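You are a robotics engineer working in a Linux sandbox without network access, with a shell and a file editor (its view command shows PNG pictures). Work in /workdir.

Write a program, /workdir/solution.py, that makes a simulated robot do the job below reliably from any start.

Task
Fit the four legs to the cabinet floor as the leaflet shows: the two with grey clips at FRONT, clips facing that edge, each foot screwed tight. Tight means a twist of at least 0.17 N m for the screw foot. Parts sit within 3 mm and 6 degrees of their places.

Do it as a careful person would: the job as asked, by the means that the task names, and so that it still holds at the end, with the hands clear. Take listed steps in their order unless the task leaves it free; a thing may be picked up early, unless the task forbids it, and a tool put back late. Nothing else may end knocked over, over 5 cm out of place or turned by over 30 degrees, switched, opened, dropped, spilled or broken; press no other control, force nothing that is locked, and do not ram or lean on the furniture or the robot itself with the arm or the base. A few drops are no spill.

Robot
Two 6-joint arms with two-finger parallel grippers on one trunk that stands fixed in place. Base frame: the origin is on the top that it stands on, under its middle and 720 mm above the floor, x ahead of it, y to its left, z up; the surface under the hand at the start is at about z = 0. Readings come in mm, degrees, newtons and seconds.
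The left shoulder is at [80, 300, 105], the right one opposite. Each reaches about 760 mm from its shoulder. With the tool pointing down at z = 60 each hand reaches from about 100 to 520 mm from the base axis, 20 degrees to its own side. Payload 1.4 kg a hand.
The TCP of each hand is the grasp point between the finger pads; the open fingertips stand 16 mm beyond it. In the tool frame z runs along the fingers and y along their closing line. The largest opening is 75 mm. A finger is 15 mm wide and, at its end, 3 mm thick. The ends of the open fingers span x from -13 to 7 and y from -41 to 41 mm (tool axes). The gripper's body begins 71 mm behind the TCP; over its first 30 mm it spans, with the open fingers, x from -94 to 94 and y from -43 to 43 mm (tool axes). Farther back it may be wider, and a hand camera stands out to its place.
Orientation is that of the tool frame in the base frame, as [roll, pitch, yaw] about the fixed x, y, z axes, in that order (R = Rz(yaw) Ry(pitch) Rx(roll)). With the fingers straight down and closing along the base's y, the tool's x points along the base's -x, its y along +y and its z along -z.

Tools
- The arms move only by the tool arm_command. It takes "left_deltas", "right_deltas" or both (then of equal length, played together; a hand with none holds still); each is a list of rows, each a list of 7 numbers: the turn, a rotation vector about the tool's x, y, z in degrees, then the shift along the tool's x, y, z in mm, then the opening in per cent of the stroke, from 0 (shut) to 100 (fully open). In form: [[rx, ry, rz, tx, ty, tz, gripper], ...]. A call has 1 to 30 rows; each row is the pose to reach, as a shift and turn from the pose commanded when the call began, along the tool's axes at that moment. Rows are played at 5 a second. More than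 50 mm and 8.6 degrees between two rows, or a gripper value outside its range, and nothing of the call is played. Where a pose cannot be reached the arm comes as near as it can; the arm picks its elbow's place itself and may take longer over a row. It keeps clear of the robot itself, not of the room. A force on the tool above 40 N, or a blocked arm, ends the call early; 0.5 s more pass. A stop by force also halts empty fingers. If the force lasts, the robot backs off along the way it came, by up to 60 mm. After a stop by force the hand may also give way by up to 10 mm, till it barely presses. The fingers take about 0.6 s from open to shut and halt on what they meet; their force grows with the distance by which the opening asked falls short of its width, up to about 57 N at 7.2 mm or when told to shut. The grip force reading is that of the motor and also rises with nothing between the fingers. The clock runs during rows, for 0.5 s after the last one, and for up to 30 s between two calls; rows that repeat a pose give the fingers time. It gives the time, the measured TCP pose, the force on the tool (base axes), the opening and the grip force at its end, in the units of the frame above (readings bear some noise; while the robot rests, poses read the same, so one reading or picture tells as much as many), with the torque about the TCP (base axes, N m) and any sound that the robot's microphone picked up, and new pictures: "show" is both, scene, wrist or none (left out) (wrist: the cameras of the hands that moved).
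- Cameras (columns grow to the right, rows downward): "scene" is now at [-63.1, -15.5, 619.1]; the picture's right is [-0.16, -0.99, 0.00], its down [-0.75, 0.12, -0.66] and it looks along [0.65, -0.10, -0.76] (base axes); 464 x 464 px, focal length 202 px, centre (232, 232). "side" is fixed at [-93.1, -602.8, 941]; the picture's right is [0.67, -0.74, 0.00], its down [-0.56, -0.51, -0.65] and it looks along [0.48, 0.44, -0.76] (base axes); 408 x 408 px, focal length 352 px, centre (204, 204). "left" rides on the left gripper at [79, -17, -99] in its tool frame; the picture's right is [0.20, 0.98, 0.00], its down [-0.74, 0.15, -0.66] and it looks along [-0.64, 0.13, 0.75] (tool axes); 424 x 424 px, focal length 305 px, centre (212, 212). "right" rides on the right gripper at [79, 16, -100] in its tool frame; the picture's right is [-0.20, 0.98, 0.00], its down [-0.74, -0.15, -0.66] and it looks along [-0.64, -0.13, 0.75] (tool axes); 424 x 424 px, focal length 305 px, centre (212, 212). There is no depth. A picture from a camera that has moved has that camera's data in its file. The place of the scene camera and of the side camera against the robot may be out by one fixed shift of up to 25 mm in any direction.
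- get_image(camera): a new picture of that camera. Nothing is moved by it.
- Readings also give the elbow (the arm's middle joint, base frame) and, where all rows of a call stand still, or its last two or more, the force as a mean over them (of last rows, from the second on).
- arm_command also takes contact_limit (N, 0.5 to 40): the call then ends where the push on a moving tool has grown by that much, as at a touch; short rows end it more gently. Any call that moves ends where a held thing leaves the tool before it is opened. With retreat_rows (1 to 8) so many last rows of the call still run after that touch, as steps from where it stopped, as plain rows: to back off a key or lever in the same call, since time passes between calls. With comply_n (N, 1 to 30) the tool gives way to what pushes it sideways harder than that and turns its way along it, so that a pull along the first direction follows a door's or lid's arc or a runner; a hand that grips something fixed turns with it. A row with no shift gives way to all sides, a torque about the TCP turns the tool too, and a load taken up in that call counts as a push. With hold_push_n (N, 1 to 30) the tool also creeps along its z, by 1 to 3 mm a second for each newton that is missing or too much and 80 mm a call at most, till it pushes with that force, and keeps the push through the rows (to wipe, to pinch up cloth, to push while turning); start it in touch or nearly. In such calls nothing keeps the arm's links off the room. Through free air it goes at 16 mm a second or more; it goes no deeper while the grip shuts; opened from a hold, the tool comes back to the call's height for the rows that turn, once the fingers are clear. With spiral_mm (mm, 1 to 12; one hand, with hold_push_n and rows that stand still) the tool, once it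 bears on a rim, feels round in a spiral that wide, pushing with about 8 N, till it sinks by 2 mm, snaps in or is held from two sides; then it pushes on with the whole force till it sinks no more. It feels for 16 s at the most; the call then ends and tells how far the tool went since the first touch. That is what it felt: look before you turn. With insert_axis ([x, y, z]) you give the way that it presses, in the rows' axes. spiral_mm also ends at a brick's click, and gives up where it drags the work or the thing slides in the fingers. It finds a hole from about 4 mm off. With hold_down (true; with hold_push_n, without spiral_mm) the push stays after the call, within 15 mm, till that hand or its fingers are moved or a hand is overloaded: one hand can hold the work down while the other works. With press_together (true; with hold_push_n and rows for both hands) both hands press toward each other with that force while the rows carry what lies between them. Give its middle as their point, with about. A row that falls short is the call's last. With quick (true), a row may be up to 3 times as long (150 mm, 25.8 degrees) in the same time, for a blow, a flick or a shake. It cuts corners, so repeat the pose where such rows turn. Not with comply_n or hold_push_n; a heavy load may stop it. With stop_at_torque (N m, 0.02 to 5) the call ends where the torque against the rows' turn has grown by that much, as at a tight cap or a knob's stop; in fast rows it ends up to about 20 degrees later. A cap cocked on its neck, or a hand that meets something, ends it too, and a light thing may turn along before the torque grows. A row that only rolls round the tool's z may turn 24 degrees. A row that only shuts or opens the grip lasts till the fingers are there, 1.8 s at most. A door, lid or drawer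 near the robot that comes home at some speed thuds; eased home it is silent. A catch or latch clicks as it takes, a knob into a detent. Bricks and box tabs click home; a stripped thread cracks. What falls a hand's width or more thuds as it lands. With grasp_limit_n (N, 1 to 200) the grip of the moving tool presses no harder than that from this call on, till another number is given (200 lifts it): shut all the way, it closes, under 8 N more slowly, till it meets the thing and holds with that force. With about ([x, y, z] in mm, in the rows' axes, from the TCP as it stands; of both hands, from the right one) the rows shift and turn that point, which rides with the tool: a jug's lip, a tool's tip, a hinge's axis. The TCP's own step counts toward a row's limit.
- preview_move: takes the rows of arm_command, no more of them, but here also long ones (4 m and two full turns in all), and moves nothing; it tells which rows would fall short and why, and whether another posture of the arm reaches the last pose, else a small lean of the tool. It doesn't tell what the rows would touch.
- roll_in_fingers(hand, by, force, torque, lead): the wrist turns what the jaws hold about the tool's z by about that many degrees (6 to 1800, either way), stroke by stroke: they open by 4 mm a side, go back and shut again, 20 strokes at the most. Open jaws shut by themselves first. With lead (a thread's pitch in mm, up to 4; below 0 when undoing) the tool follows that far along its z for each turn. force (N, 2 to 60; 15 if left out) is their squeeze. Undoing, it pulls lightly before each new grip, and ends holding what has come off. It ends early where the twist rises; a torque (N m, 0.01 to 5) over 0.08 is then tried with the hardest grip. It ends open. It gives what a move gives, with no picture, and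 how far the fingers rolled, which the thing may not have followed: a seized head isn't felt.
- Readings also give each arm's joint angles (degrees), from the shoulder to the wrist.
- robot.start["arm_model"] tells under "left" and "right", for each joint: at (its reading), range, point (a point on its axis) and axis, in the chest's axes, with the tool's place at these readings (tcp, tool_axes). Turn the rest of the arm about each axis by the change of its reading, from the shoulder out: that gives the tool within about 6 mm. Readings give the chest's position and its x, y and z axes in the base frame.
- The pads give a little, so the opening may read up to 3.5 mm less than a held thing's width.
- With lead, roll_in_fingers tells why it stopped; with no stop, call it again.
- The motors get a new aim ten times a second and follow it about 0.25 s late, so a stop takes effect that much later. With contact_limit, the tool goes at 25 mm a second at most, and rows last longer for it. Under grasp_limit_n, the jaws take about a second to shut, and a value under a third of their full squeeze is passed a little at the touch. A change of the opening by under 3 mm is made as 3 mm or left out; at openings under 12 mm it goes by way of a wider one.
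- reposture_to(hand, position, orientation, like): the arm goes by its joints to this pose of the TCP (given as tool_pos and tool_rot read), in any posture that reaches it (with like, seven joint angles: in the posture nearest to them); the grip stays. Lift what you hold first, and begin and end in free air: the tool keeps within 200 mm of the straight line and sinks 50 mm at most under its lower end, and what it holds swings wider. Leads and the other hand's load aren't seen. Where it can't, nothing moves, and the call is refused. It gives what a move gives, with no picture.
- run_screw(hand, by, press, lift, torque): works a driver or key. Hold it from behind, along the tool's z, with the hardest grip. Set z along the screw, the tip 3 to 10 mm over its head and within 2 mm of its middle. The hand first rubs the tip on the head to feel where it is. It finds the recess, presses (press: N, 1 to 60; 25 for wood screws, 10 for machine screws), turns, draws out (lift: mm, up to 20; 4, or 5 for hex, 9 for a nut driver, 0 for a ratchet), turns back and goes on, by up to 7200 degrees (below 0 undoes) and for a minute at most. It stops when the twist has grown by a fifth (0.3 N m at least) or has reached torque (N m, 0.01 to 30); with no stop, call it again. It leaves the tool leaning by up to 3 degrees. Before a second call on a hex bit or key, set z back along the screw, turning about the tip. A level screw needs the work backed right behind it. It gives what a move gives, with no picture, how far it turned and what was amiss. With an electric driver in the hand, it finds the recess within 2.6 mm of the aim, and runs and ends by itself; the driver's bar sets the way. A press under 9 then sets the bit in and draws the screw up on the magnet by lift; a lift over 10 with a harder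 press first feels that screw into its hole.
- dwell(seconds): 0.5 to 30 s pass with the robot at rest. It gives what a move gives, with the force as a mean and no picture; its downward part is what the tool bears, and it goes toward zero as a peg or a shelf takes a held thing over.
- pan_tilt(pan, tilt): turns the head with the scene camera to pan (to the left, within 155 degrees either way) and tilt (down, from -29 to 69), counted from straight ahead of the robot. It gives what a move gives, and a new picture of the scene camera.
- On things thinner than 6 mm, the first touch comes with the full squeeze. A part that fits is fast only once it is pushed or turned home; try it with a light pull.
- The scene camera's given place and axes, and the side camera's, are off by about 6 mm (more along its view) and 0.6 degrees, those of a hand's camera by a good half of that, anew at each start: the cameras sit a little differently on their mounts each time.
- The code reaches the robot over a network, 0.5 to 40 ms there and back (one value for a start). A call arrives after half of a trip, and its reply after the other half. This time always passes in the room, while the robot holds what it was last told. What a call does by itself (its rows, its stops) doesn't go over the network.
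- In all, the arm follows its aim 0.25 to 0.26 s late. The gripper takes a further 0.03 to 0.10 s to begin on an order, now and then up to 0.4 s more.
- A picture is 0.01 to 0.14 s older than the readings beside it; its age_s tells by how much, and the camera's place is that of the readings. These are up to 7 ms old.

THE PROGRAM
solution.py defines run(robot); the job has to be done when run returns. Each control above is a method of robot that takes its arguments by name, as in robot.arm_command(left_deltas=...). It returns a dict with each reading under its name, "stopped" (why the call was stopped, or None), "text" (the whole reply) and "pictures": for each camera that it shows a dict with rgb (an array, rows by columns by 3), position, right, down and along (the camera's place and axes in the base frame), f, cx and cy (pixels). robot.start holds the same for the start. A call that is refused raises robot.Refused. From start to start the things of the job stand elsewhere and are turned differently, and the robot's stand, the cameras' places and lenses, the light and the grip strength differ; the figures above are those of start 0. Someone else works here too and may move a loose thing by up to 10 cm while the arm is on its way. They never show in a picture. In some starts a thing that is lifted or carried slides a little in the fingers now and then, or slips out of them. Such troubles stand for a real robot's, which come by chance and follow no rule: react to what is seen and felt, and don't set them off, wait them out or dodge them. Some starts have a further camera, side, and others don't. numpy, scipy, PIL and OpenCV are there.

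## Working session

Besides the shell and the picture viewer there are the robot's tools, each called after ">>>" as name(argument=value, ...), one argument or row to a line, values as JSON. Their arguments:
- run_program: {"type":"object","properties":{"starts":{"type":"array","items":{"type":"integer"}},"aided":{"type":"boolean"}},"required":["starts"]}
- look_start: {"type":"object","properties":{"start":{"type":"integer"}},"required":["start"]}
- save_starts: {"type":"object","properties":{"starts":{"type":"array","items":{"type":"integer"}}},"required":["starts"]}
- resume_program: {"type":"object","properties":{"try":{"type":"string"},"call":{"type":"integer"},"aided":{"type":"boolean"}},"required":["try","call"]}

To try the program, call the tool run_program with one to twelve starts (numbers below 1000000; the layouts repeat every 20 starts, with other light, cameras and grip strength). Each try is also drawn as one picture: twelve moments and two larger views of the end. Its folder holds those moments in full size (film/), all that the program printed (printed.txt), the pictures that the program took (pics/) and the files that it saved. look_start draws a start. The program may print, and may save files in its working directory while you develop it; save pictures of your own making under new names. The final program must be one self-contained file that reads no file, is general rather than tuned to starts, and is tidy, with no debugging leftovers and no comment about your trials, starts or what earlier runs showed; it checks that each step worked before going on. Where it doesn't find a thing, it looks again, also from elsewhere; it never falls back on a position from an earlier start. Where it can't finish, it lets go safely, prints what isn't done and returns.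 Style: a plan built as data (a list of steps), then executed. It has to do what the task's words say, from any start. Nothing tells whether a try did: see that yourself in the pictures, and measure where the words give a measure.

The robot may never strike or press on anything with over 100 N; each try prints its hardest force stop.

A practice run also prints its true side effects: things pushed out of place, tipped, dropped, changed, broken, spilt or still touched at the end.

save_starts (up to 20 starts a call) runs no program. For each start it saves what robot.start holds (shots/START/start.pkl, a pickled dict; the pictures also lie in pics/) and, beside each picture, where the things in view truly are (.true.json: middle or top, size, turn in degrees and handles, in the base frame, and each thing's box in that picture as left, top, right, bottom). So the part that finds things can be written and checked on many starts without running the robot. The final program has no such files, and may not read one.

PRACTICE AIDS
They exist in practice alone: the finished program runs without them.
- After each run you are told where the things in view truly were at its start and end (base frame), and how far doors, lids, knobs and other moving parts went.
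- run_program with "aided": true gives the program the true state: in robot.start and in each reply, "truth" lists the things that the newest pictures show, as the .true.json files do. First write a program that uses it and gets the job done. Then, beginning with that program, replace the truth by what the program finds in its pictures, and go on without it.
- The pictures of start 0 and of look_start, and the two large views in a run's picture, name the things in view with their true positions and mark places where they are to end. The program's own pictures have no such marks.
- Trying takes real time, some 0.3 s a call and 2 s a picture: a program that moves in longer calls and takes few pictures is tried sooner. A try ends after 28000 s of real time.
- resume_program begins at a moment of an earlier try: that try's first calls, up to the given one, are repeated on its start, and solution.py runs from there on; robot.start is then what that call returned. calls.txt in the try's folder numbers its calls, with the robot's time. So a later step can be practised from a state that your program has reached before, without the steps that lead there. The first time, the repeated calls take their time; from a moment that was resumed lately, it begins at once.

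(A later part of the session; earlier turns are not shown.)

```bash
cd /workdir && sed -n 76,128p src/b_vision.py; cat src/c_arm.py src/d_motion.py
```

```text
                 + np.array([-1, 0, 1])[:, None] * (normals[:, ::-1] * [1, -1])[:, None, None])
        profile = np.zeros(spots.shape[:2])
        for index, image in enumerate(self.channels):
            chosen = spots[channels == index]
            profile[channels == index] = map_coordinates(
                image, [chosen[..., 1], chosen[..., 0]], order=1, mode="nearest").mean(-1)
        slope = profile[:, 2:] - profile[:, :-2]
        slope = np.where(signs[:, None] == 0, abs(slope), slope * signs[:, None])
        before, at, after, steps = slope[:, :-2], slope[:, 1:-1], slope[:, 2:], steps[2:-2]
        score = at * (at >= before) * (at >= after) * np.exp(-0.6 * (steps / reach) ** 2)
        best = np.arange(len(pixels)), score.argmax(1)
        bend = np.minimum(before[best] - 2 * at[best] + after[best], -1e-6)
        offset = steps[best[1]] + np.clip(0.25 * (before[best] - after[best]) / bend, -0.5, 0.5)
        return offset, np.clip(at[best] / 12, 0, 1) * (score[best] > 3)


def camera_pose(picture):
    axes = np.array([picture["right"], picture["down"], picture["along"]]).T
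    return pose(picture["position"], rotation(turn_of(axes)))


def fill(image, pixels, value):
    cv2.fillConvexPoly(image, cv2.convexHull(np.rint(pixels * 16).astype(np.int32)), value, shift=4)


def outline(view, corners, spacing=3.5):
    """Points along the outline of a convex solid, with the outward normals in the picture."""
    local = view.local(corners)
    if local[:, 2].min() < 25:
        return np.zeros((0, 3)), np.zeros((0, 2))
    pixels = view.pixels(local)
    first = cv2.convexHull(pixels.astype(np.float32), returnPoints=False)[:, 0]
    second = np.roll(first, -1)
    sides = pixels[second] - pixels[first]
    ends = np.r_[0, np.cumsum(length(sides) + 1e-6)]
    spots = np.arange(spacing / 2, ends[-1], spacing)
    side = np.searchsorted(ends, spots) - 1
    share = ((spots - ends[side]) / np.diff(ends)[side])[:, None]
    near, far = (1 - share) / local[first[side], 2:], share / local[second[side], 2:]
    points = (corners[first[side]] * near + corners[second[side]] * far) / (near + far)
    normals = unit(sides[side, ::-1] * [1, -1])
    normals *= np.sign(((pixels[first[side]] - pixels.mean(0)) * normals).sum(1))[:, None]
    return points, normals


class Sketch:
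    """Which solid each pixel of a view should show if a part lay at a given pose among the others."""

    def __init__(self, view, part, frame, others, held):
        self.view, self.part, self.frame = view, part, frame
        placed = [(frame, solid) for solid in part.solids]
        placed += [(other.pose, solid) for other in others if other is not part for solid in other.solids]
        self.tones = np.array([solid.tone for _, solid in placed] + [HIDDEN, BACKGROUND])
# ---------------------------------------------------------------------------- kinematics

JOINTS = [0, 1, 3, 4, 5, 6]      # the readings list a seventh joint that this arm lacks
ERROR_SPREAD = np.array([3.0] * 6 + [0.6, 0.6, 2.0, 20.0, 20.0, 5.0])    # joint zeros, then the base
NO_ERRORS = np.zeros(12)


def read_pose(reading, hand):
    roll, pitch, yaw = reading[hand + "_tool_rot"]
    return pose(reading[hand + "_tool_pos"]) @ turned(yaw, Z) @ turned(pitch, Y) @ turned(roll, X)


class Linkage:
    """An arm's kinematics, with the errors that lie between its readings and the true poses."""

    def __init__(self, start, hand):
        model = start["arm_model"][hand]
        chest = pose(start["chest position"], np.array(start["chest axes"]).T)
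        self.hand = hand
        self.rest = np.array(model["at"])[JOINTS]
        self.low, self.high = np.array(model["range"])[JOINTS].T
        self.points = carry(chest, np.array(model["point"])[JOINTS])
        self.axes = unit(np.array(model["axis"])[JOINTS] @ chest[:3, :3].T)
        self.tool = chest @ pose(model["tcp"], rotation(turn_of(np.array(model["tool_axes"]).T)))
        self.errors = NO_ERRORS
        self.mount = inverse(read_pose(start, hand)) @ camera_pose(start["pictures"][hand])

    @property
    def base(self):
        return self.points[0] + self.errors[9:]

    def angles(self, reading):
        return np.array(reading[self.hand + "_joint angles"])[JOINTS]

    def forward(self, angles, errors=None):
        """The tool's pose, and the axis and a point of each joint."""
        errors = self.errors if errors is None else errors
        turns = rotation((angles + errors[:6] - self.rest)[..., None] * self.axes)
        joints = pose(self.points - (turns @ self.points[..., None])[..., 0], turns)
        links = [pose(self.points[0]) @ nudge(errors[6:]) @ pose(-self.points[0])]
        for index in range(6):
            links.append(links[-1] @ joints[..., index, :, :])
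        links = np.stack(links[1:], -3)
        axes = (links[..., :3, :3] @ self.axes[..., None])[..., 0]
        points = (links[..., :3, :3] @ self.points[..., None])[..., 0] + links[..., :3, 3]
        return links[..., -1, :, :] @ self.tool, axes, points

    def true_pose(self, reading, errors=None):
        angles = self.angles(reading)
        bent, straight = self.forward(angles, errors)[0], self.forward(angles, NO_ERRORS)[0]
        return bent @ inverse(straight) @ read_pose(reading, self.hand)

    def solve(self, targets):
        """Joint readings for true poses, and how far they stay from the limits (below 0: out of reach)."""
        goals = targets.reshape(-1, 4, 4)
        angles = np.tile(self.rest, (len(goals), 1))
        swing = heading_of(carry(goals, [(-44, 0, -166)])[:, 0] - self.base)
        angles[:, 0] += wrapped(swing - heading_of(self.tool[:3, 3] - self.points[0])) * self.axes[0, 2]
        angles[:, 5] += wrapped(heading_of(goals[:, :3, 1]) - heading_of(self.tool[:3, 1]) - swing) * self.axes[5, 2]
        active = np.arange(len(goals))
        for _ in range(20):
            frames, axes, points = self.forward(angles[active])
            turn = np.degrees(np.cross(frames[:, :3, :3], goals[active, :3, :3], axis=1).sum(-1) / 2)
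            miss = np.c_[turn * 3, goals[active, :3, 3] - frames[:, :3, 3]]
            slopes = np.concatenate([axes * 3, np.radians(np.cross(axes, frames[:, None, :3, 3] - points))], -1)
            change = np.linalg.solve(slopes @ slopes.swapaxes(1, 2) + 0.02 * np.eye(6), slopes @ miss[..., None])
            change = change[..., 0] * 25 / np.maximum(abs(change).max(1), 25)
            angles[active] = np.clip(angles[active] + change, self.low - 40, self.high + 40)
            active = active[length(miss) > 0.05]
            if not len(active):
                break
        room = np.minimum(angles - self.low, self.high - angles).min(1)
        room[abs(self.forward(angles)[0] - goals).max((1, 2)) > 0.2] = -99
        return angles.reshape(*targets.shape[:-2], 6), room.reshape(targets.shape[:-2])

    def calibrate(self, sightings, mount, root):
        """Fits the errors and the camera's mount to sightings: (reading, true camera pose). Returns the misses."""
        def misses(values):
            seen = [step_between(self.true_pose(reading, values[:12]) @ mount @ nudge(values[12:]), camera)
                    / [0.12, 0.12, 0.12, 0.6, 0.6, 0.6] for reading, camera in sightings]
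            return np.concatenate(seen + [values[:12] / ERROR_SPREAD, root @ values[12:]])

        result = least_squares(misses, np.r_[self.errors, np.zeros(6)], loss="soft_l1", f_scale=2)
        self.errors, self.mount = result.x[:12], mount @ nudge(result.x[12:])
        return np.sqrt(np.mean(result.fun[:6 * len(sightings)].reshape(-1, 6) ** 2, axis=1))


# ---------------------------------------------------------------------------- the work area

AMPLE = 20.0          # more clearance than this counts for no more
SAFE_HEIGHT = 125.0   # above any part that may stand or lie where it isn't known to


class Mishap(Exception):
    """A step went wrong in a way that another attempt may mend."""


class Bench:
    """What is known of the work area: the panel on its board, the parts, and what the arms must keep off."""

    def __init__(self):
        self.panel = None
        self.board = np.eye(4)       # under the panel, its x away from the robot
        self.holders = []            # places on the board
        self.parts = []              # legs and feet whose places are known
        self.seated = {}             # those in their places, by (kind, socket)
        self.astray = True           # whether some part's place is not known

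    @property
    def known(self):
        return [self.panel, *self.parts]

    def seat(self, kind, socket):
        """Where a part comes to rest when it is put in; a foot then has yet to be screwed down."""
        height = SOCKET_TOP - PEG_LENGTH + (LEG_LENGTH - PLAIN_STEM) * (kind == "foot")
        return self.panel.pose @ pose((*SOCKETS[socket], height))

    def move_panel(self, frame):
        """Seated parts go with the panel, and the board does too where the move is more than their play."""
        change = frame @ inverse(self.panel.pose)
        far = length(frame[:3, 3] - self.panel.pose[:3, 3]) > 15
        for part in self.known if far else [self.panel, *self.seated.values()]:
            part.pose = change @ part.pose
        if far:
            self.board = change @ self.board

    def floors(self):
        """The flat tops that things can lie on, as (pose, solid)."""
        ys = [0] + [y for _, y in self.holders]
        low, high = min(ys) - 30, max(ys) + 30
        return [(np.eye(4), block(2000, 2000, (-200, 0))),
                (self.board, block(PANEL_HALF[0] + 13, (high - low) / 2, (-200, BOARD_TOP), (0, (high + low) / 2))),
                (self.board, block(PANEL_HALF[0] + 13, PANEL_HALF[1] + 13, (-200, 24))),
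                (self.panel.pose, block(*PANEL_HALF, (-200, PANEL_TOP)))]

    def ground(self, points):
        """The height of the floor under these points."""
        below = points * [1, 1, 0] - Z
        return np.max([(solid.distance(carry(inverse(frame), below)) < 0) * solid.corners[:, 2].max()
                       for frame, solid in self.floors()], axis=0)

    def floor_near(self, point):
        """A height that a part near this point cannot seem to lie under."""
        return self.ground(point + ring(25, 0, count=8)).min() - 3

    def things(self):
        holders = [(self.board, block(20, 20, (0, 26), place)) for place in self.holders]
        return holders + [(part.pose, solid) for part in self.known for solid in part.solids]

    def obstacles(self):
        """Floors and things, and a leaning wall behind the board for the leaflet and whatever else is there."""
        depth = max([180] + [carry(inverse(self.board), part.place)[0] + 45 for part in self.parts])
        wall = self.board @ pose((depth, 0, 0)) @ turned(19, Y), block(500, 2000, (-500, 1000), (500, 0))
        unknown = [(np.eye(4), block(2000, 2000, (-200, SAFE_HEIGHT)))] * self.astray
        return self.floors() + self.things() + [wall] + unknown


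def clearance(centres, radii, obstacles, ample=AMPLE):
    """The least gap between each set of balls and the obstacles."""
    flat, radii = centres.reshape(-1, 3), np.broadcast_to(radii, centres.shape[:-1]).ravel()
    gaps, bottoms = np.full(len(flat), ample), flat[:, 2] - radii - ample
    for frame, solid in obstacles:
        near = np.flatnonzero(bottoms < carry(frame, solid.corners)[:, 2].max())
        gaps[near] = np.minimum(gaps[near], solid.distance(carry(inverse(frame), flat[near])) - radii[near])
    return gaps.reshape(centres.shape[:-1]).min(-1)


# ---------------------------------------------------------------------------- moving

ROWS_PER_CALL, ROW_TURN, TRAVEL_PACE = 20, 6.0, 25.0
SLIDE = 24.0          # so far a load may slide in the fingers and yet be held
Load = namedtuple("Load", "part hold width")     # hold: the part's pose in the tool frame


class Arm:
    """One arm with its gripper and camera. All poses that it takes and gives are true ones."""

    def __init__(self, robot, hand, bench):
        self.robot, self.hand, self.bench = robot, hand, bench
        self.link = Linkage(robot.start, hand)
        self.reading, self.aim = robot.start, read_pose(robot.start, hand)
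        self.opening, self.load, self.white, self.other = STROKE, None, None, None

    @property
    def pose(self):
        return self.link.true_pose(self.reading)

    @property
    def angles(self):
        return self.link.angles(self.reading)

    @property
    def width(self):
        return self.reading[self.hand + "_width"]

    @property
    def twist(self):
        """The torque that resists a clockwise turn."""
        return self.reading[self.hand + "_moment"][2]

    def radial(self, point):
        return heading_of(point - self.link.base)

    # -- planning

    def balls(self, angles, width, load=None):
        """Centres and radii of balls that fill the hand, its load, the wrist and the forearm."""
        tool, _, joints = self.link.forward(angles)
        hand = [finger_balls(width), BODY_BALLS, [(*self.link.mount[:3, 3], 24)]]
        if load:
            corners = carry(load.hold, load.part.corners[::3])
            hand.append(np.c_[corners, np.ones(len(corners))])
        hand = np.vstack(hand)
        forearm = [joints[..., 3:4, :] * (1 - t) + joints[..., 2:3, :] * t for t in (0.2, 0.4, 0.6)]
        centres = np.concatenate([carry(tool, hand[:, :3]), joints[..., 3:, :], *forearm], -2)
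        return centres, np.r_[hand[:, 3], 48, 48, 42, 45, 45, 45]

    def obstacles(self):
        """Those of the bench, and the robot's trunk, shoulders and other arm."""
        feet = [pose(arm.link.base * [1, 1, 0]) for arm in (self, self.other)]
        centres, radii = self.other.balls(self.other.angles, STROKE)
        robot = [((feet[0] + feet[1]) / 2, block(100, 230, (0, 700), (-100, 0))),
                 (np.eye(4), Solid(np.vstack([centres - radii[:, None], centres + radii[:, None]])))]
        for foot in feet:
            robot += [(foot, drum((58, 0), (58, 160), middle=(-10, 0))), (foot, block(50, 100, (0, 12), (-20, 0)))]
        return self.bench.obstacles() + robot

    def ease(self, targets, width, load=None):
        """For each pose the lesser of its clearance and its distance from the joints' limits."""
        ease = np.full(targets.shape[:-2], -99.0)
        downward = targets[..., 2, 2] < -0.5
        if downward.any():
            angles, room = self.link.solve(targets[downward])
            reached = room > 3
            if reached.any():
                gaps = clearance(*self.balls(angles[reached], width, load), self.obstacles())
                room[reached] = np.minimum(room[reached], gaps + 3)
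            ease[downward] = room - 3
        return ease

    def stepped(self, waypoints, pace, turn):
        """Joint angles along straight lines between the waypoints, so many mm and degrees apart at most."""
        fine = np.vstack([np.linspace(a, b, 40) for a, b in zip(waypoints, waypoints[1:])])
        tools = self.link.forward(fine)[0]
        steps = step_between(tools[:-1], tools[1:])
        way = np.r_[0, np.cumsum(np.maximum(length(steps[:, :3]) / turn, length(steps[:, 3:]) / pace) + 1e-6)]
        marks = np.linspace(0, way[-1], int(way[-1]) + 2)[1:]
        return np.stack([np.interp(marks, way, column) for column in fine.T], -1)

    def route(self, goal):
        """Waypoints to the goal's joint angles: up as far as it takes to pass well clear, over and down."""
        ends = np.array([self.angles, goal])
        lifted = self.link.solve(raised(self.link.forward(ends)[0][:, None], np.array([0, 30, 60, 100, 150])))[0]
        lifted = np.clip(lifted, self.link.low + 4, self.link.high - 4)
        obstacles, options, ample = self.obstacles(), [], AMPLE + SLIDE / 2 * bool(self.load)
        least = min(3, clearance(*self.balls(ends, self.width, self.load), obstacles).min() - 2)
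        for up, down in product(*lifted):
            waypoints = [ends[0], up, down, goal]
            gaps = clearance(*self.balls(self.stepped(waypoints, 8, 3), self.width, self.load), obstacles, ample)
            if gaps.min() >= least:
                options.append((np.sum((ample - gaps) ** 2) / 30 + len(gaps), waypoints))
        if not options:
            raise Mishap(f"the {self.hand} arm has no clear way")
        return min(options, key=lambda option: option[0])[1]

    # -- acting

    def send(self, aims, show="none", **options):
        """Plays poses as the robot reads them. Returns why it stopped early, if it did."""
        rows = [[*map(float, step), self.opening / STROKE * 100] for step in step_between(self.aim, aims)]
        self.reading = self.robot.arm_command(**{self.hand + "_deltas": rows}, show=show, **options)
        stopped = self.reading["stopped"]
        self.aim = read_pose(self.reading, self.hand) if stopped else aims[-1]
        if self.load:
            part = self.load.part
            part.pose = self.pose @ self.load.hold
            if self.width < self.load.width - 8:
                self.load, self.bench.astray = None, True
                raise Mishap(f"the {part.kind} slipped out of the {self.hand} hand")
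        return stopped

    def follow(self, angles, in_touch=False, rest=1, show="none", **options):
        """Goes through joint angles, a row for each. In free air the arm's present sag is carried along."""
        if not in_touch:
            self.aim = read_pose(self.reading, self.hand)
        aims = self.link.forward(np.vstack([angles] + [angles[-1:]] * rest), NO_ERRORS)[0]
        *first, last = np.array_split(aims, -(-len(aims) // ROWS_PER_CALL))
        for chunk in first:
            stopped = self.send(chunk, **options)
            if stopped:
                return stopped
        return self.send(last, show, **options)

    def reach(self, targets):
        angles, room = self.link.solve(targets)
        if room.min() < 0:
            raise Mishap(f"the {self.hand} arm cannot reach so far")
        return angles

    def glide(self, target, pace=15.0, **options):
        """Goes straight to a pose. Returns why it stopped early, if it did."""
        start = self.pose
        step = step_between(start, target)
        count = int(max(length(step[:3]) / ROW_TURN, length(step[3:]) / pace)) + 1
        return self.follow(self.reach(start @ nudge(np.linspace(0, step, count + 1)[1:])), **options)

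    def settle(self, target, **options):
        """Takes out what the soft joints have left of the way to a pose."""
        if length(step_between(self.pose, target)) > 0.8:
            self.glide(target, **options)

    def travel(self, target, show="none"):
        stopped = self.follow(self.stepped(self.route(self.reach(target)), TRAVEL_PACE, ROW_TURN), show=show)
        if stopped or length(step_between(self.pose, target)) > 15:
            raise Mishap(f"the {self.hand} arm stopped short: {stopped}")

    def grip(self, opening):
        self.opening = min(opening, STROKE)
        self.send(self.aim[None])

    def let_go(self, opening=STROKE):
        """Stops pressing, then opens."""
        self.glide(self.pose, in_touch=True, rest=0)
        self.load = None
        self.grip(opening)

    def park(self):
        side = np.sign(self.link.base[1])
        home = hand_pose((*(self.link.base[:2] + [205, 20 * side]), 240), 5 * side, 30)
        if length(step_between(self.pose, home)) > 15:
            self.travel(home)

    # -- looking

    def view(self, reading=None):
        if reading is None:
            if self.hand not in self.reading["pictures"]:
                self.reading = {**self.reading, "pictures": self.robot.get_image(camera=self.hand)["pictures"]}
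            reading = self.reading
        tool = self.link.true_pose(reading)
        return View(reading["pictures"][self.hand], tool @ self.link.mount, tool,
                    reading[self.hand + "_width"], self.white)

    def look_at(self, point, swing, lean, distance):
        """A view of a point from as near as can be to the given side, lean of the hand and distance."""
        changes = lattice(np.arange(-6, 7), np.arange(-4, 7), np.arange(-1, 7))
        swings, leans, distances = (changes * [15, 6, 25] + [swing, lean, distance]).T
        tools = hand_pose((0, 0, 0), self.radial(point) + swings, leans)
        cameras = tools @ self.link.mount
        sights = cameras[:, :3, :3] @ unit(np.array([0, -0.25, 1]))
        tools[:, :3, 3] = point - sights * distances[:, None] - cameras[:, :3, 3]
        rays = point - sights[:, None] * np.arange(55, 200, 12)[:, None]
        hidden = 1 - np.maximum(clearance(rays, 0, self.bench.things()), 0) / AMPLE
        cost = length(changes) + 4 * hidden
        cost[self.ease(tools, self.width, self.load) < 6] = np.inf
        if cost.min() == np.inf:
            raise Mishap(f"the {self.hand} arm has no place to look from")
        self.travel(tools[cost.argmin()], show="wrist")
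        return self.view()
```

```bash
cd /workdir && cat src/e_grasps.py
```

```text
# ---------------------------------------------------------------------------- choosing grasps

# Where a part may be taken: height on its axis, and width. It is fitted only when held at the first.
HANDLES = {"clip leg": [(73, 31.8), (81, 31.8)], "plain leg": [(73, 31.8), (81, 31.8), (50, 31.8)],
           "foot": [(HEAD_MIDDLE, 50.8), (10, 20)]}
SAME_AFTER = {"clip leg": 360, "plain leg": 90, "foot": 10}      # a turn about its axis that changes nothing
REST_TILTS = {"clip leg": (0, 90), "plain leg": (0, 90), "foot": (58, 80, 100)}      # at which it may be put down
SPINS = np.arange(0, 360, 10)
LEANS, SHALLOWS = lattice(np.arange(-175, 180, 10), (0, 5, 10)).T      # against the part's axis; mm short of it
BEST_LEAN, FITTING = 24, (LEANS >= 10) & (LEANS <= 45)
HOVER, LIFT, SPARE = 45.0, 35.0, 24.0
BRUSHING, LEAST_EASE, ENOUGH_EASE = -1.0, 1.5, 11.0      # brushing is for a part wedged in among other things

# tool: the hand's pose in the part's frame; fits: whether it takes the part to its seat or only turns it
Grasp = namedtuple("Grasp", "worth arm tool width fits")


def grips_at(height):
    """The hand's poses in a part's frame for each of LEANS and SHALLOWS, before any spin about its axis."""
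    return hand_pose((0, 0, height), 0, LEANS) @ pose(2 * X - np.multiply.outer(SHALLOWS, Z))


def grip_ease(arm, frames, grips, width, lift=LIFT, least=LEAST_EASE):
    """For each pose of a part and each grip, how freely the open hand can come, go and lift there."""
    tools = frames[..., None, :, :] @ grips
    ease = np.minimum(arm.ease(tools, min(width + SPARE, STROKE)), ENOUGH_EASE)
    for away in (drawn_back(tools, HOVER), raised(tools, lift)):
        chosen = ease > least
        ease[chosen] = np.minimum(ease[chosen], arm.ease(away[chosen], min(width + SPARE, STROKE)))
    return np.where(ease > least, ease - 5 * np.maximum(LEAST_EASE - ease, 0), -np.inf)


def pick_ease(arm, part, grips, width, least=LEAST_EASE):
    """As grip_ease for each spin about the part's axis, where the shut fingers touch only the handle."""
    balls = np.vstack([finger_balls(width + 1), BODY_BALLS])
    gaps = clearance(carry(turned(SPINS)[:, None] @ grips, balls[:, :3]), balls[:, 3],
                     [(np.eye(4), solid) for solid in part.solids])
    return np.where(gaps > 0, grip_ease(arm, part.pose @ turned(SPINS), grips, width, least=least), -np.inf)


def swing_cost(arm, frames, grips):
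    tools = frames[:, None] @ grips
    return 0.03 * abs(wrapped(heading_of(tools[..., :3, 1]) - 90 - arm.radial(tools[..., :3, 3])))


def seat_ease(arm, seats, grips, width):
    return grip_ease(arm, seats, grips, width, 2 * LIFT) - swing_cost(arm, seats, grips)


def fitting_grasp(arm, part, seat):
    """The best grasp that takes a part straight to its seat."""
    height, width = HANDLES[part.kind][0]
    grips = grips_at(height)[FITTING]
    pick = pick_ease(arm, part, grips, width) - swing_cost(arm, part.pose @ turned(SPINS), grips)
    place = seat_ease(arm, seat @ turned(SPINS), grips, width)
    worth = pick[:, None] + place - 0.2 * abs(LEANS[FITTING] - BEST_LEAN) - 0.5 * SHALLOWS[FITTING]
    worth[(SPINS - SPINS[:, None]) % SAME_AFTER[part.kind] != 0] = -np.inf
    spin, _, grip = np.unravel_index(worth.argmax(), worth.shape)
    return Grasp(worth.max(), arm, turned(SPINS[spin]) @ grips[grip], width, True)


def fitting_pose(arm, seat):
    """Of the ways round in which the arm's load may go into its seat, the easiest."""
    part, hold, width = arm.load
    seats = seat @ turned(np.arange(0, 360, SAME_AFTER[part.kind]))
    worth = seat_ease(arm, seats, inverse(hold)[None], width)[:, 0]
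    if worth.max() == -np.inf:
        raise Mishap(f"the {part.kind} cannot be fitted from this grasp")
    return seats[worth.argmax()]


def free_spots(arm, part, count=4):
    """Flat places with nothing near, in the middle of the arm's reach."""
    bench = arm.bench
    spots = carry(bench.board, lattice(np.arange(-179, 100, 12), np.arange(-360, 361, 12), [0]))
    heights = bench.ground(spots[:, None] + ring(42, 0, count=12))
    spots[:, 2] = heights[:, 0]
    things = [(frame, solid) for frame, solid in bench.things() if frame is not part.pose]
    room = clearance(spots[:, None] + 12 * Z, 0, things, 80)
    cost = abs(length(spots - arm.link.base * [1, 1, 0]) - 270) - 3 * room
    cost[(np.ptp(heights, axis=1) > 0) | (room < 45)] = np.inf
    chosen = []
    while len(chosen) < count and cost.min() < np.inf:
        chosen.append(spots[cost.argmin()])
        cost[length(spots - chosen[-1]) < 55] = np.inf
    if not chosen:
        raise Mishap(f"there is no room to put the {part.kind} down")
    return np.array(chosen)


def grounded(part, frames, heights):
    return raised(frames, heights - part.lowest(frames))


def resting_places(arm, part):
    """Poses to put a part down in, the floor's height there, and how far each is from a fitting grasp."""
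    spots = free_spots(arm, part)
    index, headings, tilts, rolls = lattice(range(len(spots)), SPINS[::2], REST_TILTS[part.kind], (0, 180)).T
    spots = spots[index.astype(int)]
    frames = pose(spots) @ turned(headings) @ turned(tilts, Y) @ turned(rolls) @ pose(-part.core)
    frames = grounded(part, frames, spots[:, 2])
    height, width = HANDLES[part.kind][0]
    shallow = SHALLOWS == SHALLOWS.max()
    ease = grip_ease(arm, frames, grips_at(height)[shallow], width)
    remote = np.minimum(abs(wrapped(LEANS[shallow] - BEST_LEAN)) - ease, 180).min(1)
    return frames, spots[:, 2], np.repeat(remote.reshape(-1, 2).min(1), 2)


def turning_grasp(arm, part):
    """The best grasp for putting a part down elsewhere, nearer to the way it is fitted."""
    options = [Grasp(-np.inf, arm, None, None, False)]
    places = None
    for height, width in HANDLES[part.kind]:
        grips = grips_at(height)
        pick = pick_ease(arm, part, grips, width, BRUSHING)
        for grip in np.flatnonzero(pick.max(0) > -np.inf):
            places = places or resting_places(arm, part)
            down = grip_ease(arm, places[0], grips[grip, None], width)[:, 0] - 0.5 * places[2]
            worth = 2 * pick[:, grip].max() + down.max() - 0.8 * SHALLOWS[grip] - 0.5 * max(height - 73, 0)
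            options.append(Grasp(worth, arm, turned(SPINS[pick[:, grip].argmax()]) @ grips[grip], width, False))
    return max(options, key=lambda grasp: grasp.worth)


def resting_pose(arm):
    """The best pose to put the arm's load down in."""
    part, tool = arm.load.part, inverse(arm.load.hold)
    frames, heights, remote = resting_places(arm, part)
    frames = grounded(part, frames @ turned(90 - heading_of(tool[:3, 1])), heights)
    worth = grip_ease(arm, frames, tool[None], arm.load.width)[:, 0] - 0.5 * remote
    if worth.max() == -np.inf:
        raise Mishap(f"the {part.kind} cannot be put down from this grasp")
    return frames[worth.argmax()]


def centred(hold, height):
    """A part's pose in the tool frame once the closing fingers have squared and centred it."""
    pivot = pose(carry(hold, height * Z))
    squared = pose(pivot[:3, 3] * [1, 0, 1], rotation(np.degrees(np.cross(hold[:3, 2], hold[:3, 2] * [1, 0, 1]))))
    return squared @ inverse(pivot) @ hold


def on_head(foot, headings):
    """The hand's poses on a foot's head, a little low so that it leads the thread."""
    return hand_pose(carry(foot.pose, (HEAD_MIDDLE - 1) * Z), headings, BEST_LEAN) @ pose((3, 0, 1))


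def stroke_range(arm, foot):
    """The headings between which an arm can turn a foot clockwise."""
    headings = arm.radial(foot.place) + np.arange(90, -91, -5)
    ease = arm.ease(on_head(foot, headings), STROKE)
    stretches = [(last - first, ease[first:last + 1].min(), headings[first], headings[last])
                 for first in range(len(headings)) for last in range(first, min(first + 25, len(headings)))
                 if ease[first:last + 1].min() > 4]
    return max(stretches, default=(0, 0, 0, 0))[2:]
```

```bash
cd /workdir && cat src/f_job.py
```

```text
# ---------------------------------------------------------------------------- the job

# Views, as the side to look from, the lean of the hand and the distance.
MEASURING_VIEWS = [(0, 15, 300), (45, 10, 270), (10, 0, 250), (-45, 15, 300), (-10, 25, 320)]
SEARCHING_VIEWS = [(-55, 0, 270), (0, -15, 270), (55, 0, 270)]
SEARCH_AREA = block(230, 480, (-50, 200), (-20, 0))      # about the board
SNUG, TIGHT = 0.15, 0.55      # N m; the job asks for 0.17, and the joints' friction shows in the reading
GOOD_SUPPORT = 0.4            # share of a fitted outline that must lie on edges in the picture
CLIP_CONTRAST = 1.45          # a clip looks more than so many times brighter than a tube


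def holder_poses(kind, spot, board):
    """Poses of a part in a holder near a spot. The holders hide the pegs, but are square to the board."""
    x, y, spins = lattice((-12, 0, 12), (-12, 0, 12), SPINS[::3] if kind == "clip leg" else [0]).T
    return pose(np.c_[spot[0] + x, spot[1] + y, np.full(len(x), BOARD_TOP)], board[:3, :3]) @ turned(spins)


def any_poses(part, spot):
    """Poses of a part that lies near a spot in any way."""
    random = np.random.default_rng(0)
    axes = Rotation.random(600, random_state=0).as_matrix()
    return pose(spot + random.normal(size=(600, 3)) * [12, 12, 6], axes) @ pose(-part.core)


def lookalikes(part):
    """Poses of a leg whose outlines differ little from the present one's."""
    spins = turned(np.arange(0, SAME_AFTER[part.kind], 30))
    return np.concatenate([part.pose @ end @ spins for end in (np.eye(4), pose(2 * part.core) @ turned(180, X))])


class Job:
    def __init__(self, robot):
        self.robot, self.bench = robot, Bench()
        self.arms = {hand: Arm(robot, hand, self.bench) for hand in ("left", "right")}
        left, right = self.arms.values()
        left.other, right.other = right, left
        self.working = None        # the arm that is away from its parking place
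        self.panel_views = []
        self.allotted = {}         # the part for each (kind, socket)

    def use(self, arm):
        if self.working is arm.other:
            arm.other.park()
        self.working = arm
        return arm

    def arm_for(self, point):
        """The arm that holds something, or else the one that is best placed for a point."""
        return self.use(min(self.arms.values(), key=lambda arm: length(point - arm.link.base)
                            - 60 * (arm is self.working) - 1000 * bool(arm.load)))

    # -- the panel

    def locate_panel(self):
        """Finds the panel to within a few cm with the head camera, turning the head until it does."""
        for pan, tilt in ((0, 55), (-25, 55), (25, 55), (0, 35)):
            picture = self.robot.pan_tilt(pan=pan, tilt=tilt)["pictures"]["scene"]
            frame, score = find_panel(View(picture))
            if score > 0.6:
                return frame
        raise Mishap("the panel is not in sight")

    def find_work(self):
        self.bench.board = self.locate_panel()
        self.bench.panel = Part("panel", self.bench.board)

    def measure_arm(self, hand):
        """Finds the errors in an arm's readings from views of the panel."""
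        arm, panel = self.use(self.arms[hand]), self.bench.panel
        aim = panel.place + 35 * unit((arm.link.base - panel.place) * [1, 1, 0])
        readings = []
        for side in MEASURING_VIEWS:
            arm.look_at(aim, *side)
            readings.append(arm.reading)
        mount, root = fit_mount([View(reading["pictures"][hand]) for reading in readings], arm.link.mount)
        arm.link.mount, sightings = mount, []
        for reading in readings:
            view = arm.view(reading)
            fit = fit_part([view], panel, [], (3, 3, 3, 16, 16, 8), pose(view.camera[:3, 3]), search=True)
            if fit.support > 0.75 and fit.count > 200:
                sightings.append((reading, panel.pose @ inverse(fit.pose) @ view.camera))
        if len(sightings) < 4 or arm.link.calibrate(sightings, mount, root).max() > 3:
            raise Mishap(f"the views of the {hand} hand do not agree")
        views = [arm.view(reading) for reading in readings]
        middle = np.arange(-40, 41, 4)
        arm.white = np.median(np.vstack([panel_colours(view, panel, middle, middle) for view in views]), axis=0)
        self.panel_views += views

    def find_front(self):
        """The FRONT edge is the one with the print beside it."""
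        panel = self.bench.panel
        near, far = (ink_near_edge(self.panel_views, panel, side) for side in (-1, 1))
        if abs(near - far) < 0.08:
            arm = self.arm_for(panel.place)
            self.panel_views = [arm.look_at(panel.place, *side) for side in SEARCHING_VIEWS]
            raise Mishap("the print on the panel cannot be made out")
        panel.pose = panel.pose @ turned(180 * (far > near))

    def check_panel(self, arm):
        """Measures the panel's place anew, as it is loose."""
        bench = self.bench
        views = [arm.look_at(bench.panel.place, *side) for side in MEASURING_VIEWS[:1]]
        fit = self.fit_panel(views, arm)
        if fit.support < 0.65:
            frame = self.locate_panel()
            bench.move_panel(frame @ turned(180 * (frame[:3, 0] @ bench.panel.pose[:3, 0] < 0)))
            views = [arm.look_at(bench.panel.place, *side) for side in MEASURING_VIEWS[:2]]
            fit = self.fit_panel(views, arm)
            if fit.support < 0.65:
                raise Mishap("the panel is not where it was")
        bench.move_panel(pose(fit.pose[:3, 3] * [1, 1, 0]) @ turned(heading_of(fit.pose[:3, 0])))

    def fit_panel(self, views, arm):
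        others = self.bench.parts + ([arm.load.part] if arm.load else [])
        return fit_part(views, self.bench.panel, others, (0.02, 0.02, 2, 8, 8, 0.1), search=True)

    # -- finding parts

    def look_round(self, point):
        """Views of a point from several sides. An arm cannot see close to its own base, but the other may."""
        nearer, views = self.arm_for(point), []
        for arm in (nearer, nearer.other):
            if len(views) < 2:
                for side in SEARCHING_VIEWS:
                    with suppress(Mishap):
                        views.append(self.use(arm).look_at(point, *side))
        return views

    def recognise(self, views, kind, starts, spread, chains, sureness):
        """A part of this kind fitted to the views from the best of some poses, or None if it isn't there."""
        known, part = self.bench.known, Part(kind, starts[0])
        floor = self.bench.floor_near(part.place)
        best = best_fit([fit_part(views, Part(kind, frame), known, np.minimum(spread, (8, 8, 8, 4, 4, 4)))
                         for frame in match_silhouette(views, known, part, starts, spread, chains, floor)])
        part.pose, contrast = best.pose, band_contrast(views, Part(kind, best.pose))
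        right_kind = {"clip leg": contrast > CLIP_CONTRAST, "plain leg": contrast < CLIP_CONTRAST, "foot": True}[kind]
        sure = best.count > 60 and best.support * filled_share(views, part, known) > sureness
        return part if sure and right_kind and part.lowest(part.pose) > floor - 4 else None

    def take_stock(self, side):
        """Finds the parts that stand in their holders on one side of the panel."""
        bench = self.bench
        aim = carry(bench.board, (20, side * (PANEL_HALF[1] + 110), BOARD_TOP + 25))
        arm = self.arm_for(aim)
        views = [arm.look_at(aim, *view) for view in SEARCHING_VIEWS + MEASURING_VIEWS[:1]]
        for spot in find_spots(views, bench.known, aim, 10):
            if any(length((spot - part.place)[:2]) < 35 for part in bench.parts):
                continue
            for kind in KIT:
                spread = (0.01, 0.01, 15 if kind == "clip leg" else 0.01, 6, 6, 0.5)
                part = self.recognise(views, kind, holder_poses(kind, spot, bench.board), spread, 3, 0.5)
                if part:
                    bench.parts.append(part)
                    bench.holders.append(carry(inverse(bench.board), part.place)[:2])
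                    break

    def count_parts(self):
        """Searches for whatever the kit lacks, and anew for a kind of which there seem to be too many."""
        bench = self.bench
        found = Counter(part.kind for part in bench.parts)
        bench.parts = [part for part in bench.parts if found[part.kind] <= KIT[part.kind]]
        for kind in (Counter(KIT) - Counter(part.kind for part in bench.parts)).elements():
            self.search(Part(kind, bench.board))
        bench.astray = False

    def search(self, part):
        """Finds a part in whatever way it lies: first where it was last known, then farther and farther off."""
        bench = self.bench
        bench.astray = True
        aims = carry(bench.board, lattice((-140, 0, 140), np.arange(-420, 421, 140), [20]))
        aims = [part.place * [1, 1, 0] + 30 * Z, *sorted(aims, key=lambda aim: length(aim - part.place))]
        tried = []
        while aims:
            aim = aims.pop(0)
            if any(length((aim - earlier)[:2]) < 45 for earlier in tried):
                continue
            tried.append(aim)
            views = self.look_round(aim)
            spots = [spot for spot in find_spots(views, bench.known, aim, 4)
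                     if SEARCH_AREA.distance(carry(inverse(bench.board), spot)) < 0]
            for spot in spots:
                found = length((spot - aim)[:2]) < 70 and self.identify(views, part, spot)
                if found:
                    part.pose = found.pose
                    bench.parts.append(part)
                    bench.astray = False
                    return
            aims = spots + aims if len(tried) < 30 else []
        raise Mishap(f"the {part.kind} is nowhere to be seen")

    def identify(self, views, part, spot):
        """The part as it lies near a spot, or None. Its likeliest silhouettes are tried in turn."""
        starts = np.concatenate([part.pose[None], any_poses(part, spot)])
        floor = self.bench.floor_near(spot)
        rough = match_silhouette(views, self.bench.known, part, starts, (20, 20, 20, 7, 7, 7), 16, floor)
        for _ in range(3):
            starts = rough[:5] if part.kind == "foot" else lookalikes(Part(part.kind, rough[0]))
            found = self.recognise(views, part.kind, starts, (8, 8, 8, 3, 3, 3), min(len(starts), 8), 0.38)
            places = carry(rough, [part.core])[:, 0]
            rough = rough[(length(places - places[0]) > 12) | (abs(rough[:, :3, 2] @ rough[0, :3, 2]) < 0.9)]
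            if found or not len(rough):
                break
        return found

    # -- fitting parts

    def pick(self, part, grasp):
        arm, bench = self.use(grasp.arm), self.bench
        arm.opening = min(grasp.width + SPARE, STROKE)
        arm.travel(drawn_back(part.pose @ grasp.tool, HOVER), show="wrist")
        fit = fit_part([arm.view()], part, bench.known, (1, 1, 3, 3, 3, 0.7), search=True)
        bench.parts.remove(part)
        if fit.support < GOOD_SUPPORT or length(carry(fit.pose, part.core) - part.place) > 8:
            raise Mishap(f"the {part.kind} is not where it was")
        part.pose = fit.pose
        target = part.pose @ grasp.tool
        arm.settle(drawn_back(target, HOVER))
        arm.glide(target, contact_limit=10)
        if length(step_between(arm.pose, target)) < 4:
            arm.settle(target, contact_limit=10)
        arm.grip(0)
        if abs(arm.width + 1 - grasp.width) > 4:
            arm.grip(grasp.width + SPARE)
            arm.glide(drawn_back(arm.pose, HOVER))
            raise Mishap(f"the fingers missed the {part.kind}")
        arm.load = Load(part, centred(inverse(arm.pose) @ part.pose, grasp.tool[2, 3]), arm.width)
        arm.glide(raised(arm.pose, LIFT))

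    def check_hold(self, arm):
        """Measures how the load sits in the fingers, where it may have slid."""
        part, view = arm.load.part, arm.view()
        pivot = pose(arm.pose[:3, 3]) @ turned(heading_of(arm.pose[:3, 1]) - 90)
        steady = fit_part([view], part, self.bench.known, (0.5, 1, 2, 0.7, 0.3, 0.7), pivot, held=True)
        drops, spins = lattice((0, SLIDE / 2, SLIDE), (0, -30, 30) if part.kind == "plain leg" else [0]).T
        slid = best_fit([fit_part([view], Part(part.kind, frame), self.bench.known, (2, 8, 8, 5, 0.7, 7),
                                  pivot, held=True, search=True)
                         for frame in raised(part.pose @ turned(spins), -drops)])
        fit = slid if slid.support > steady.support + 0.1 else steady
        if fit.support > 0.4:
            part.pose = fit.pose
            arm.load = arm.load._replace(hold=inverse(arm.pose) @ fit.pose)

    def lower(self, arm, seat, depth):
        """Lowers the load into a hole, feeling about where it meets the rim. Returns whether it is in."""
        part, hold = arm.load.part, inverse(arm.load.hold)
        above = raised(seat, depth + 6) @ hold
        arm.glide(above, contact_limit=12)
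        arm.settle(above, contact_limit=12)
        arm.glide(raised(seat, -3) @ hold, pace=4, contact_limit=10)
        if part.pose[2, 3] - seat[2, 3] > depth / 2:
            phase = np.linspace(0, 2 * np.pi, 38)
            size = 3 * np.sin(phase / 2)
            steps = np.c_[0 * phase, 0 * phase, 2 * size * np.sin(5 * phase),
                          size * np.cos(3 * phase), size * np.sin(3 * phase), np.full(38, -3)]
            arm.follow(arm.reach(part.pose @ nudge(steps) @ hold), in_touch=True)
        if 2.5 < part.pose[2, 3] - seat[2, 3] < depth - 1.5:
            arm.glide(raised(arm.pose, seat[2, 3] - part.pose[2, 3] - 3), pace=4, contact_limit=15)
        return abs(part.pose[2, 3] - seat[2, 3]) < min(depth / 2, 5)

    def insert(self, arm, socket):
        part = arm.load.part
        depth, viewing = (PLAIN_STEM, 36) if part.kind == "foot" else (PEG_LENGTH, 62)
        for _ in range(3):
            seat = self.bench.seat(part.kind, socket)
            arm.travel(raised(fitting_pose(arm, seat), viewing) @ inverse(arm.load.hold), show="wrist")
            self.check_hold(arm)
            seat = fitting_pose(arm, seat)
            if self.lower(arm, seat, depth):
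                self.release(arm)
                part.pose = seat
                return
            arm.glide(raised(arm.pose, LIFT))
            self.check_panel(arm)
        raise Mishap(f"the {part.kind} does not go in")

    def release(self, arm):
        arm.let_go(arm.load.width + SPARE)
        arm.glide(drawn_back(arm.pose, HOVER), show="wrist")

    def put_down(self, arm):
        target = resting_pose(arm) @ inverse(arm.load.hold)
        arm.travel(raised(target, LIFT))
        arm.glide(raised(target, -3), pace=5, contact_limit=5)
        self.release(arm)

    def sits_at(self, part, seat):
        """Whether a part's pose is that of a seat, as nearly as the pictures can tell."""
        spin = wrapped(heading_of((inverse(seat) @ part.pose)[:3, 0]), SAME_AFTER[part.kind])
        turned_right = abs(spin) < 6 or part.kind != "clip leg"
        return length(part.place - carry(seat, part.core)) < 4.5 and tilt_of(part.pose) < 6 and turned_right

    def confirm(self, views, part, seat, spread=(1, 1, 3, 1.5, 1.5, 3)):
        """Whether the views show a part at a seat."""
        fit = fit_part(views, part, self.bench.known, spread)
        return fit.support > GOOD_SUPPORT and self.sits_at(Part(part.kind, fit.pose), seat)

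    def fit(self, kind, socket):
        """Brings a part to its seat, by as many grasps as the way it lies asks for."""
        bench = self.bench
        if (kind, socket) not in self.allotted:
            spare = [part for part in bench.parts if part.kind == kind and part not in self.allotted.values()]
            seat = bench.seat(kind, socket)
            self.allotted[kind, socket] = min(spare, key=lambda part: length(part.place - seat[:3, 3]))
        part = self.allotted[kind, socket]
        for _ in range(6):
            if self.working.load:
                self.put_down(self.working)
            if part not in bench.parts:
                self.search(part)
                self.check_panel(self.working)
            seat = bench.seat(kind, socket)
            if self.sits_at(part, seat):
                part.pose = seat @ turned(heading_of((inverse(seat) @ part.pose)[:3, 0]))
                bench.seated[kind, socket] = part
                return
            grasp = self.choose_grasp(part, seat)
            self.pick(part, grasp)
            if grasp.fits:
                self.insert(grasp.arm, socket)
                if self.confirm([grasp.arm.view()], part, part.pose):
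                    bench.parts.append(part)
        raise Mishap(f"the {kind} is not in its place yet")

    def choose_grasp(self, part, seat):
        self.arm_for(part.place)
        for options in ((fitting_grasp(arm, part, seat) for arm in self.arms.values()),
                        (turning_grasp(arm, part) for arm in self.arms.values())):
            grasp = max(options, key=lambda grasp: grasp.worth - 0.02 * length(part.place - grasp.arm.link.base))
            if grasp.worth > -np.inf:
                return grasp
        self.bench.parts.remove(part)
        raise Mishap(f"the {part.kind} lies where no hand can take it")

    # -- screwing

    def run_down(self, arm, foot, first, last, lowest):
        """Turns a foot by one stroke, slowly near its seat. Returns whether the twist rose."""
        pace = 7.5 if foot.pose[2, 3] > lowest + 2 else 3.0
        headings = np.linspace(first, last, int((first - last) / pace) + 1)[1:]
        sinking = np.maximum((headings - first) / 360 * PITCH, lowest - foot.pose[2, 3])
        stopped = arm.follow(arm.reach(raised(on_head(foot, headings), sinking)), in_touch=True, stop_at_torque=SNUG)
        reached = np.argmin(abs(wrapped(heading_of(arm.pose[:3, 1]) - 90 - headings)))
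        foot.pose = raised(foot.pose, sinking[reached])
        return bool(stopped)

    def tighten(self, arm, foot, first, last, idle):
        """Turns a foot in small steps while it resists. Returns the twist that it took."""
        for heading in np.arange(first, last, -2.5)[1:]:
            arm.follow(arm.reach(on_head(foot, [heading])), in_touch=True, rest=2)
            if arm.twist - idle > TIGHT or (first - heading > 25 and arm.twist - idle < SNUG):
                break
        return arm.twist - idle

    def screw(self, socket):
        bench, foot = self.bench, self.bench.seated["foot", socket]
        ranges = {arm: stroke_range(arm, foot) for arm in (self.working, self.working.other)}
        arm = self.use(max(ranges, key=lambda arm: min(ranges[arm][0] - ranges[arm][1], 80)))
        first, last = ranges[arm]
        if first - last < 25:
            raise Mishap("no hand can turn the foot")
        lowest = bench.seat("foot", socket)[2, 3] + PLAIN_STEM - STEM_LENGTH
        arm.opening = STROKE
        entry = on_head(foot, (first + last) / 2)
        arm.travel(drawn_back(entry, HOVER))
        arm.glide(entry)
        snug, twist = False, 0
        for _ in range(int(7 * 360 / (first - last))):
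            arm.glide(on_head(foot, first))
            arm.settle(on_head(foot, first))
            idle = arm.twist
            arm.grip(0)
            if abs(arm.width + 1 - HANDLES["foot"][0][1]) > 4:
                break
            if snug:
                twist = self.tighten(arm, foot, first, last, idle)
                snug = twist > SNUG
            else:
                snug = self.run_down(arm, foot, first, last, lowest)
            arm.let_go()
            if twist > TIGHT:
                break
        arm.let_go()
        arm.glide(on_head(foot, (first + last) / 2))
        arm.glide(drawn_back(arm.pose, HOVER), show="wrist")
        view = arm.view()
        self.check_panel(arm)
        seat = raised(bench.seat("foot", socket), PLAIN_STEM - STEM_LENGTH)
        if twist < TIGHT or not self.confirm([view], foot, seat, (1, 1, 3, 1, 1, 4)):
            raise Mishap("the foot is not screwed down tight")
        foot.pose = seat

    # -- ending

    def inspect(self):
        """Looks once more at every part."""
        bench = self.bench
        arm = self.arm_for(bench.panel.place)
        views = [arm.look_at(bench.panel.place + 50 * Z, *view) for view in SEARCHING_VIEWS]
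        for (kind, socket), part in bench.seated.items():
            if not self.confirm(views, part, part.pose):
                raise Mishap(f"the {kind} at the {socket} is not seen in its place")

    def clear_away(self):
        for arm in self.arms.values():
            if arm.load:
                self.put_down(arm)
            arm.opening = STROKE
            arm.park()

    def attempt(self, step):
        """Carries a step out, several times if need be. Returns whether it worked."""
        for _ in range(step.attempts):
            try:
                step.action(self, *step.arguments)
                return True
            except (Mishap, self.robot.Refused) as trouble:
                print(f"{step.name}: {trouble}")
                for arm in self.arms.values():
                    if arm.opening == 0 and not arm.load:
                        arm.grip(STROKE)
        return False


Step = namedtuple("Step", "name action arguments attempts", defaults=((), 3))
CLEAR_AWAY = Step("take the hands clear", Job.clear_away)
PLAN = [
    Step("find the panel", Job.find_work),
    Step("measure the right arm", Job.measure_arm, ("right",)),
    Step("find the parts on the right", Job.take_stock, (-1,)),
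    Step("measure the left arm", Job.measure_arm, ("left",)),
    Step("find the parts on the left", Job.take_stock, (1,)),
    Step("count the parts", Job.count_parts, (), 2),
    Step("find the FRONT edge", Job.find_front),
    *[Step(f"fit the {kind} at the {socket}", Job.fit, (kind, socket), 8)
      for kind, socket in (("clip leg", "front left"), ("clip leg", "front right"),
                           ("plain leg", "rear right"), ("plain leg", "rear left"))],
    *[step for socket in ("rear left", "front left", "rear right", "front right")
      for step in (Step(f"set the foot on the {socket} leg", Job.fit, ("foot", socket), 8),
                   Step(f"screw the {socket} foot tight", Job.screw, (socket,)))],
    Step("check all parts", Job.inspect, (), 2),
    CLEAR_AWAY,
]


def run(robot):
    job = Job(robot)
    for index, step in enumerate(PLAN):
        if not job.attempt(step):
            if job.working and step is not CLEAR_AWAY:
                job.attempt(CLEAR_AWAY)
            print("Not done: " + "; ".join(later.name for later in PLAN[index:-1] or [step]))
            return
    print("All four legs are fitted and their feet are tight.")
```

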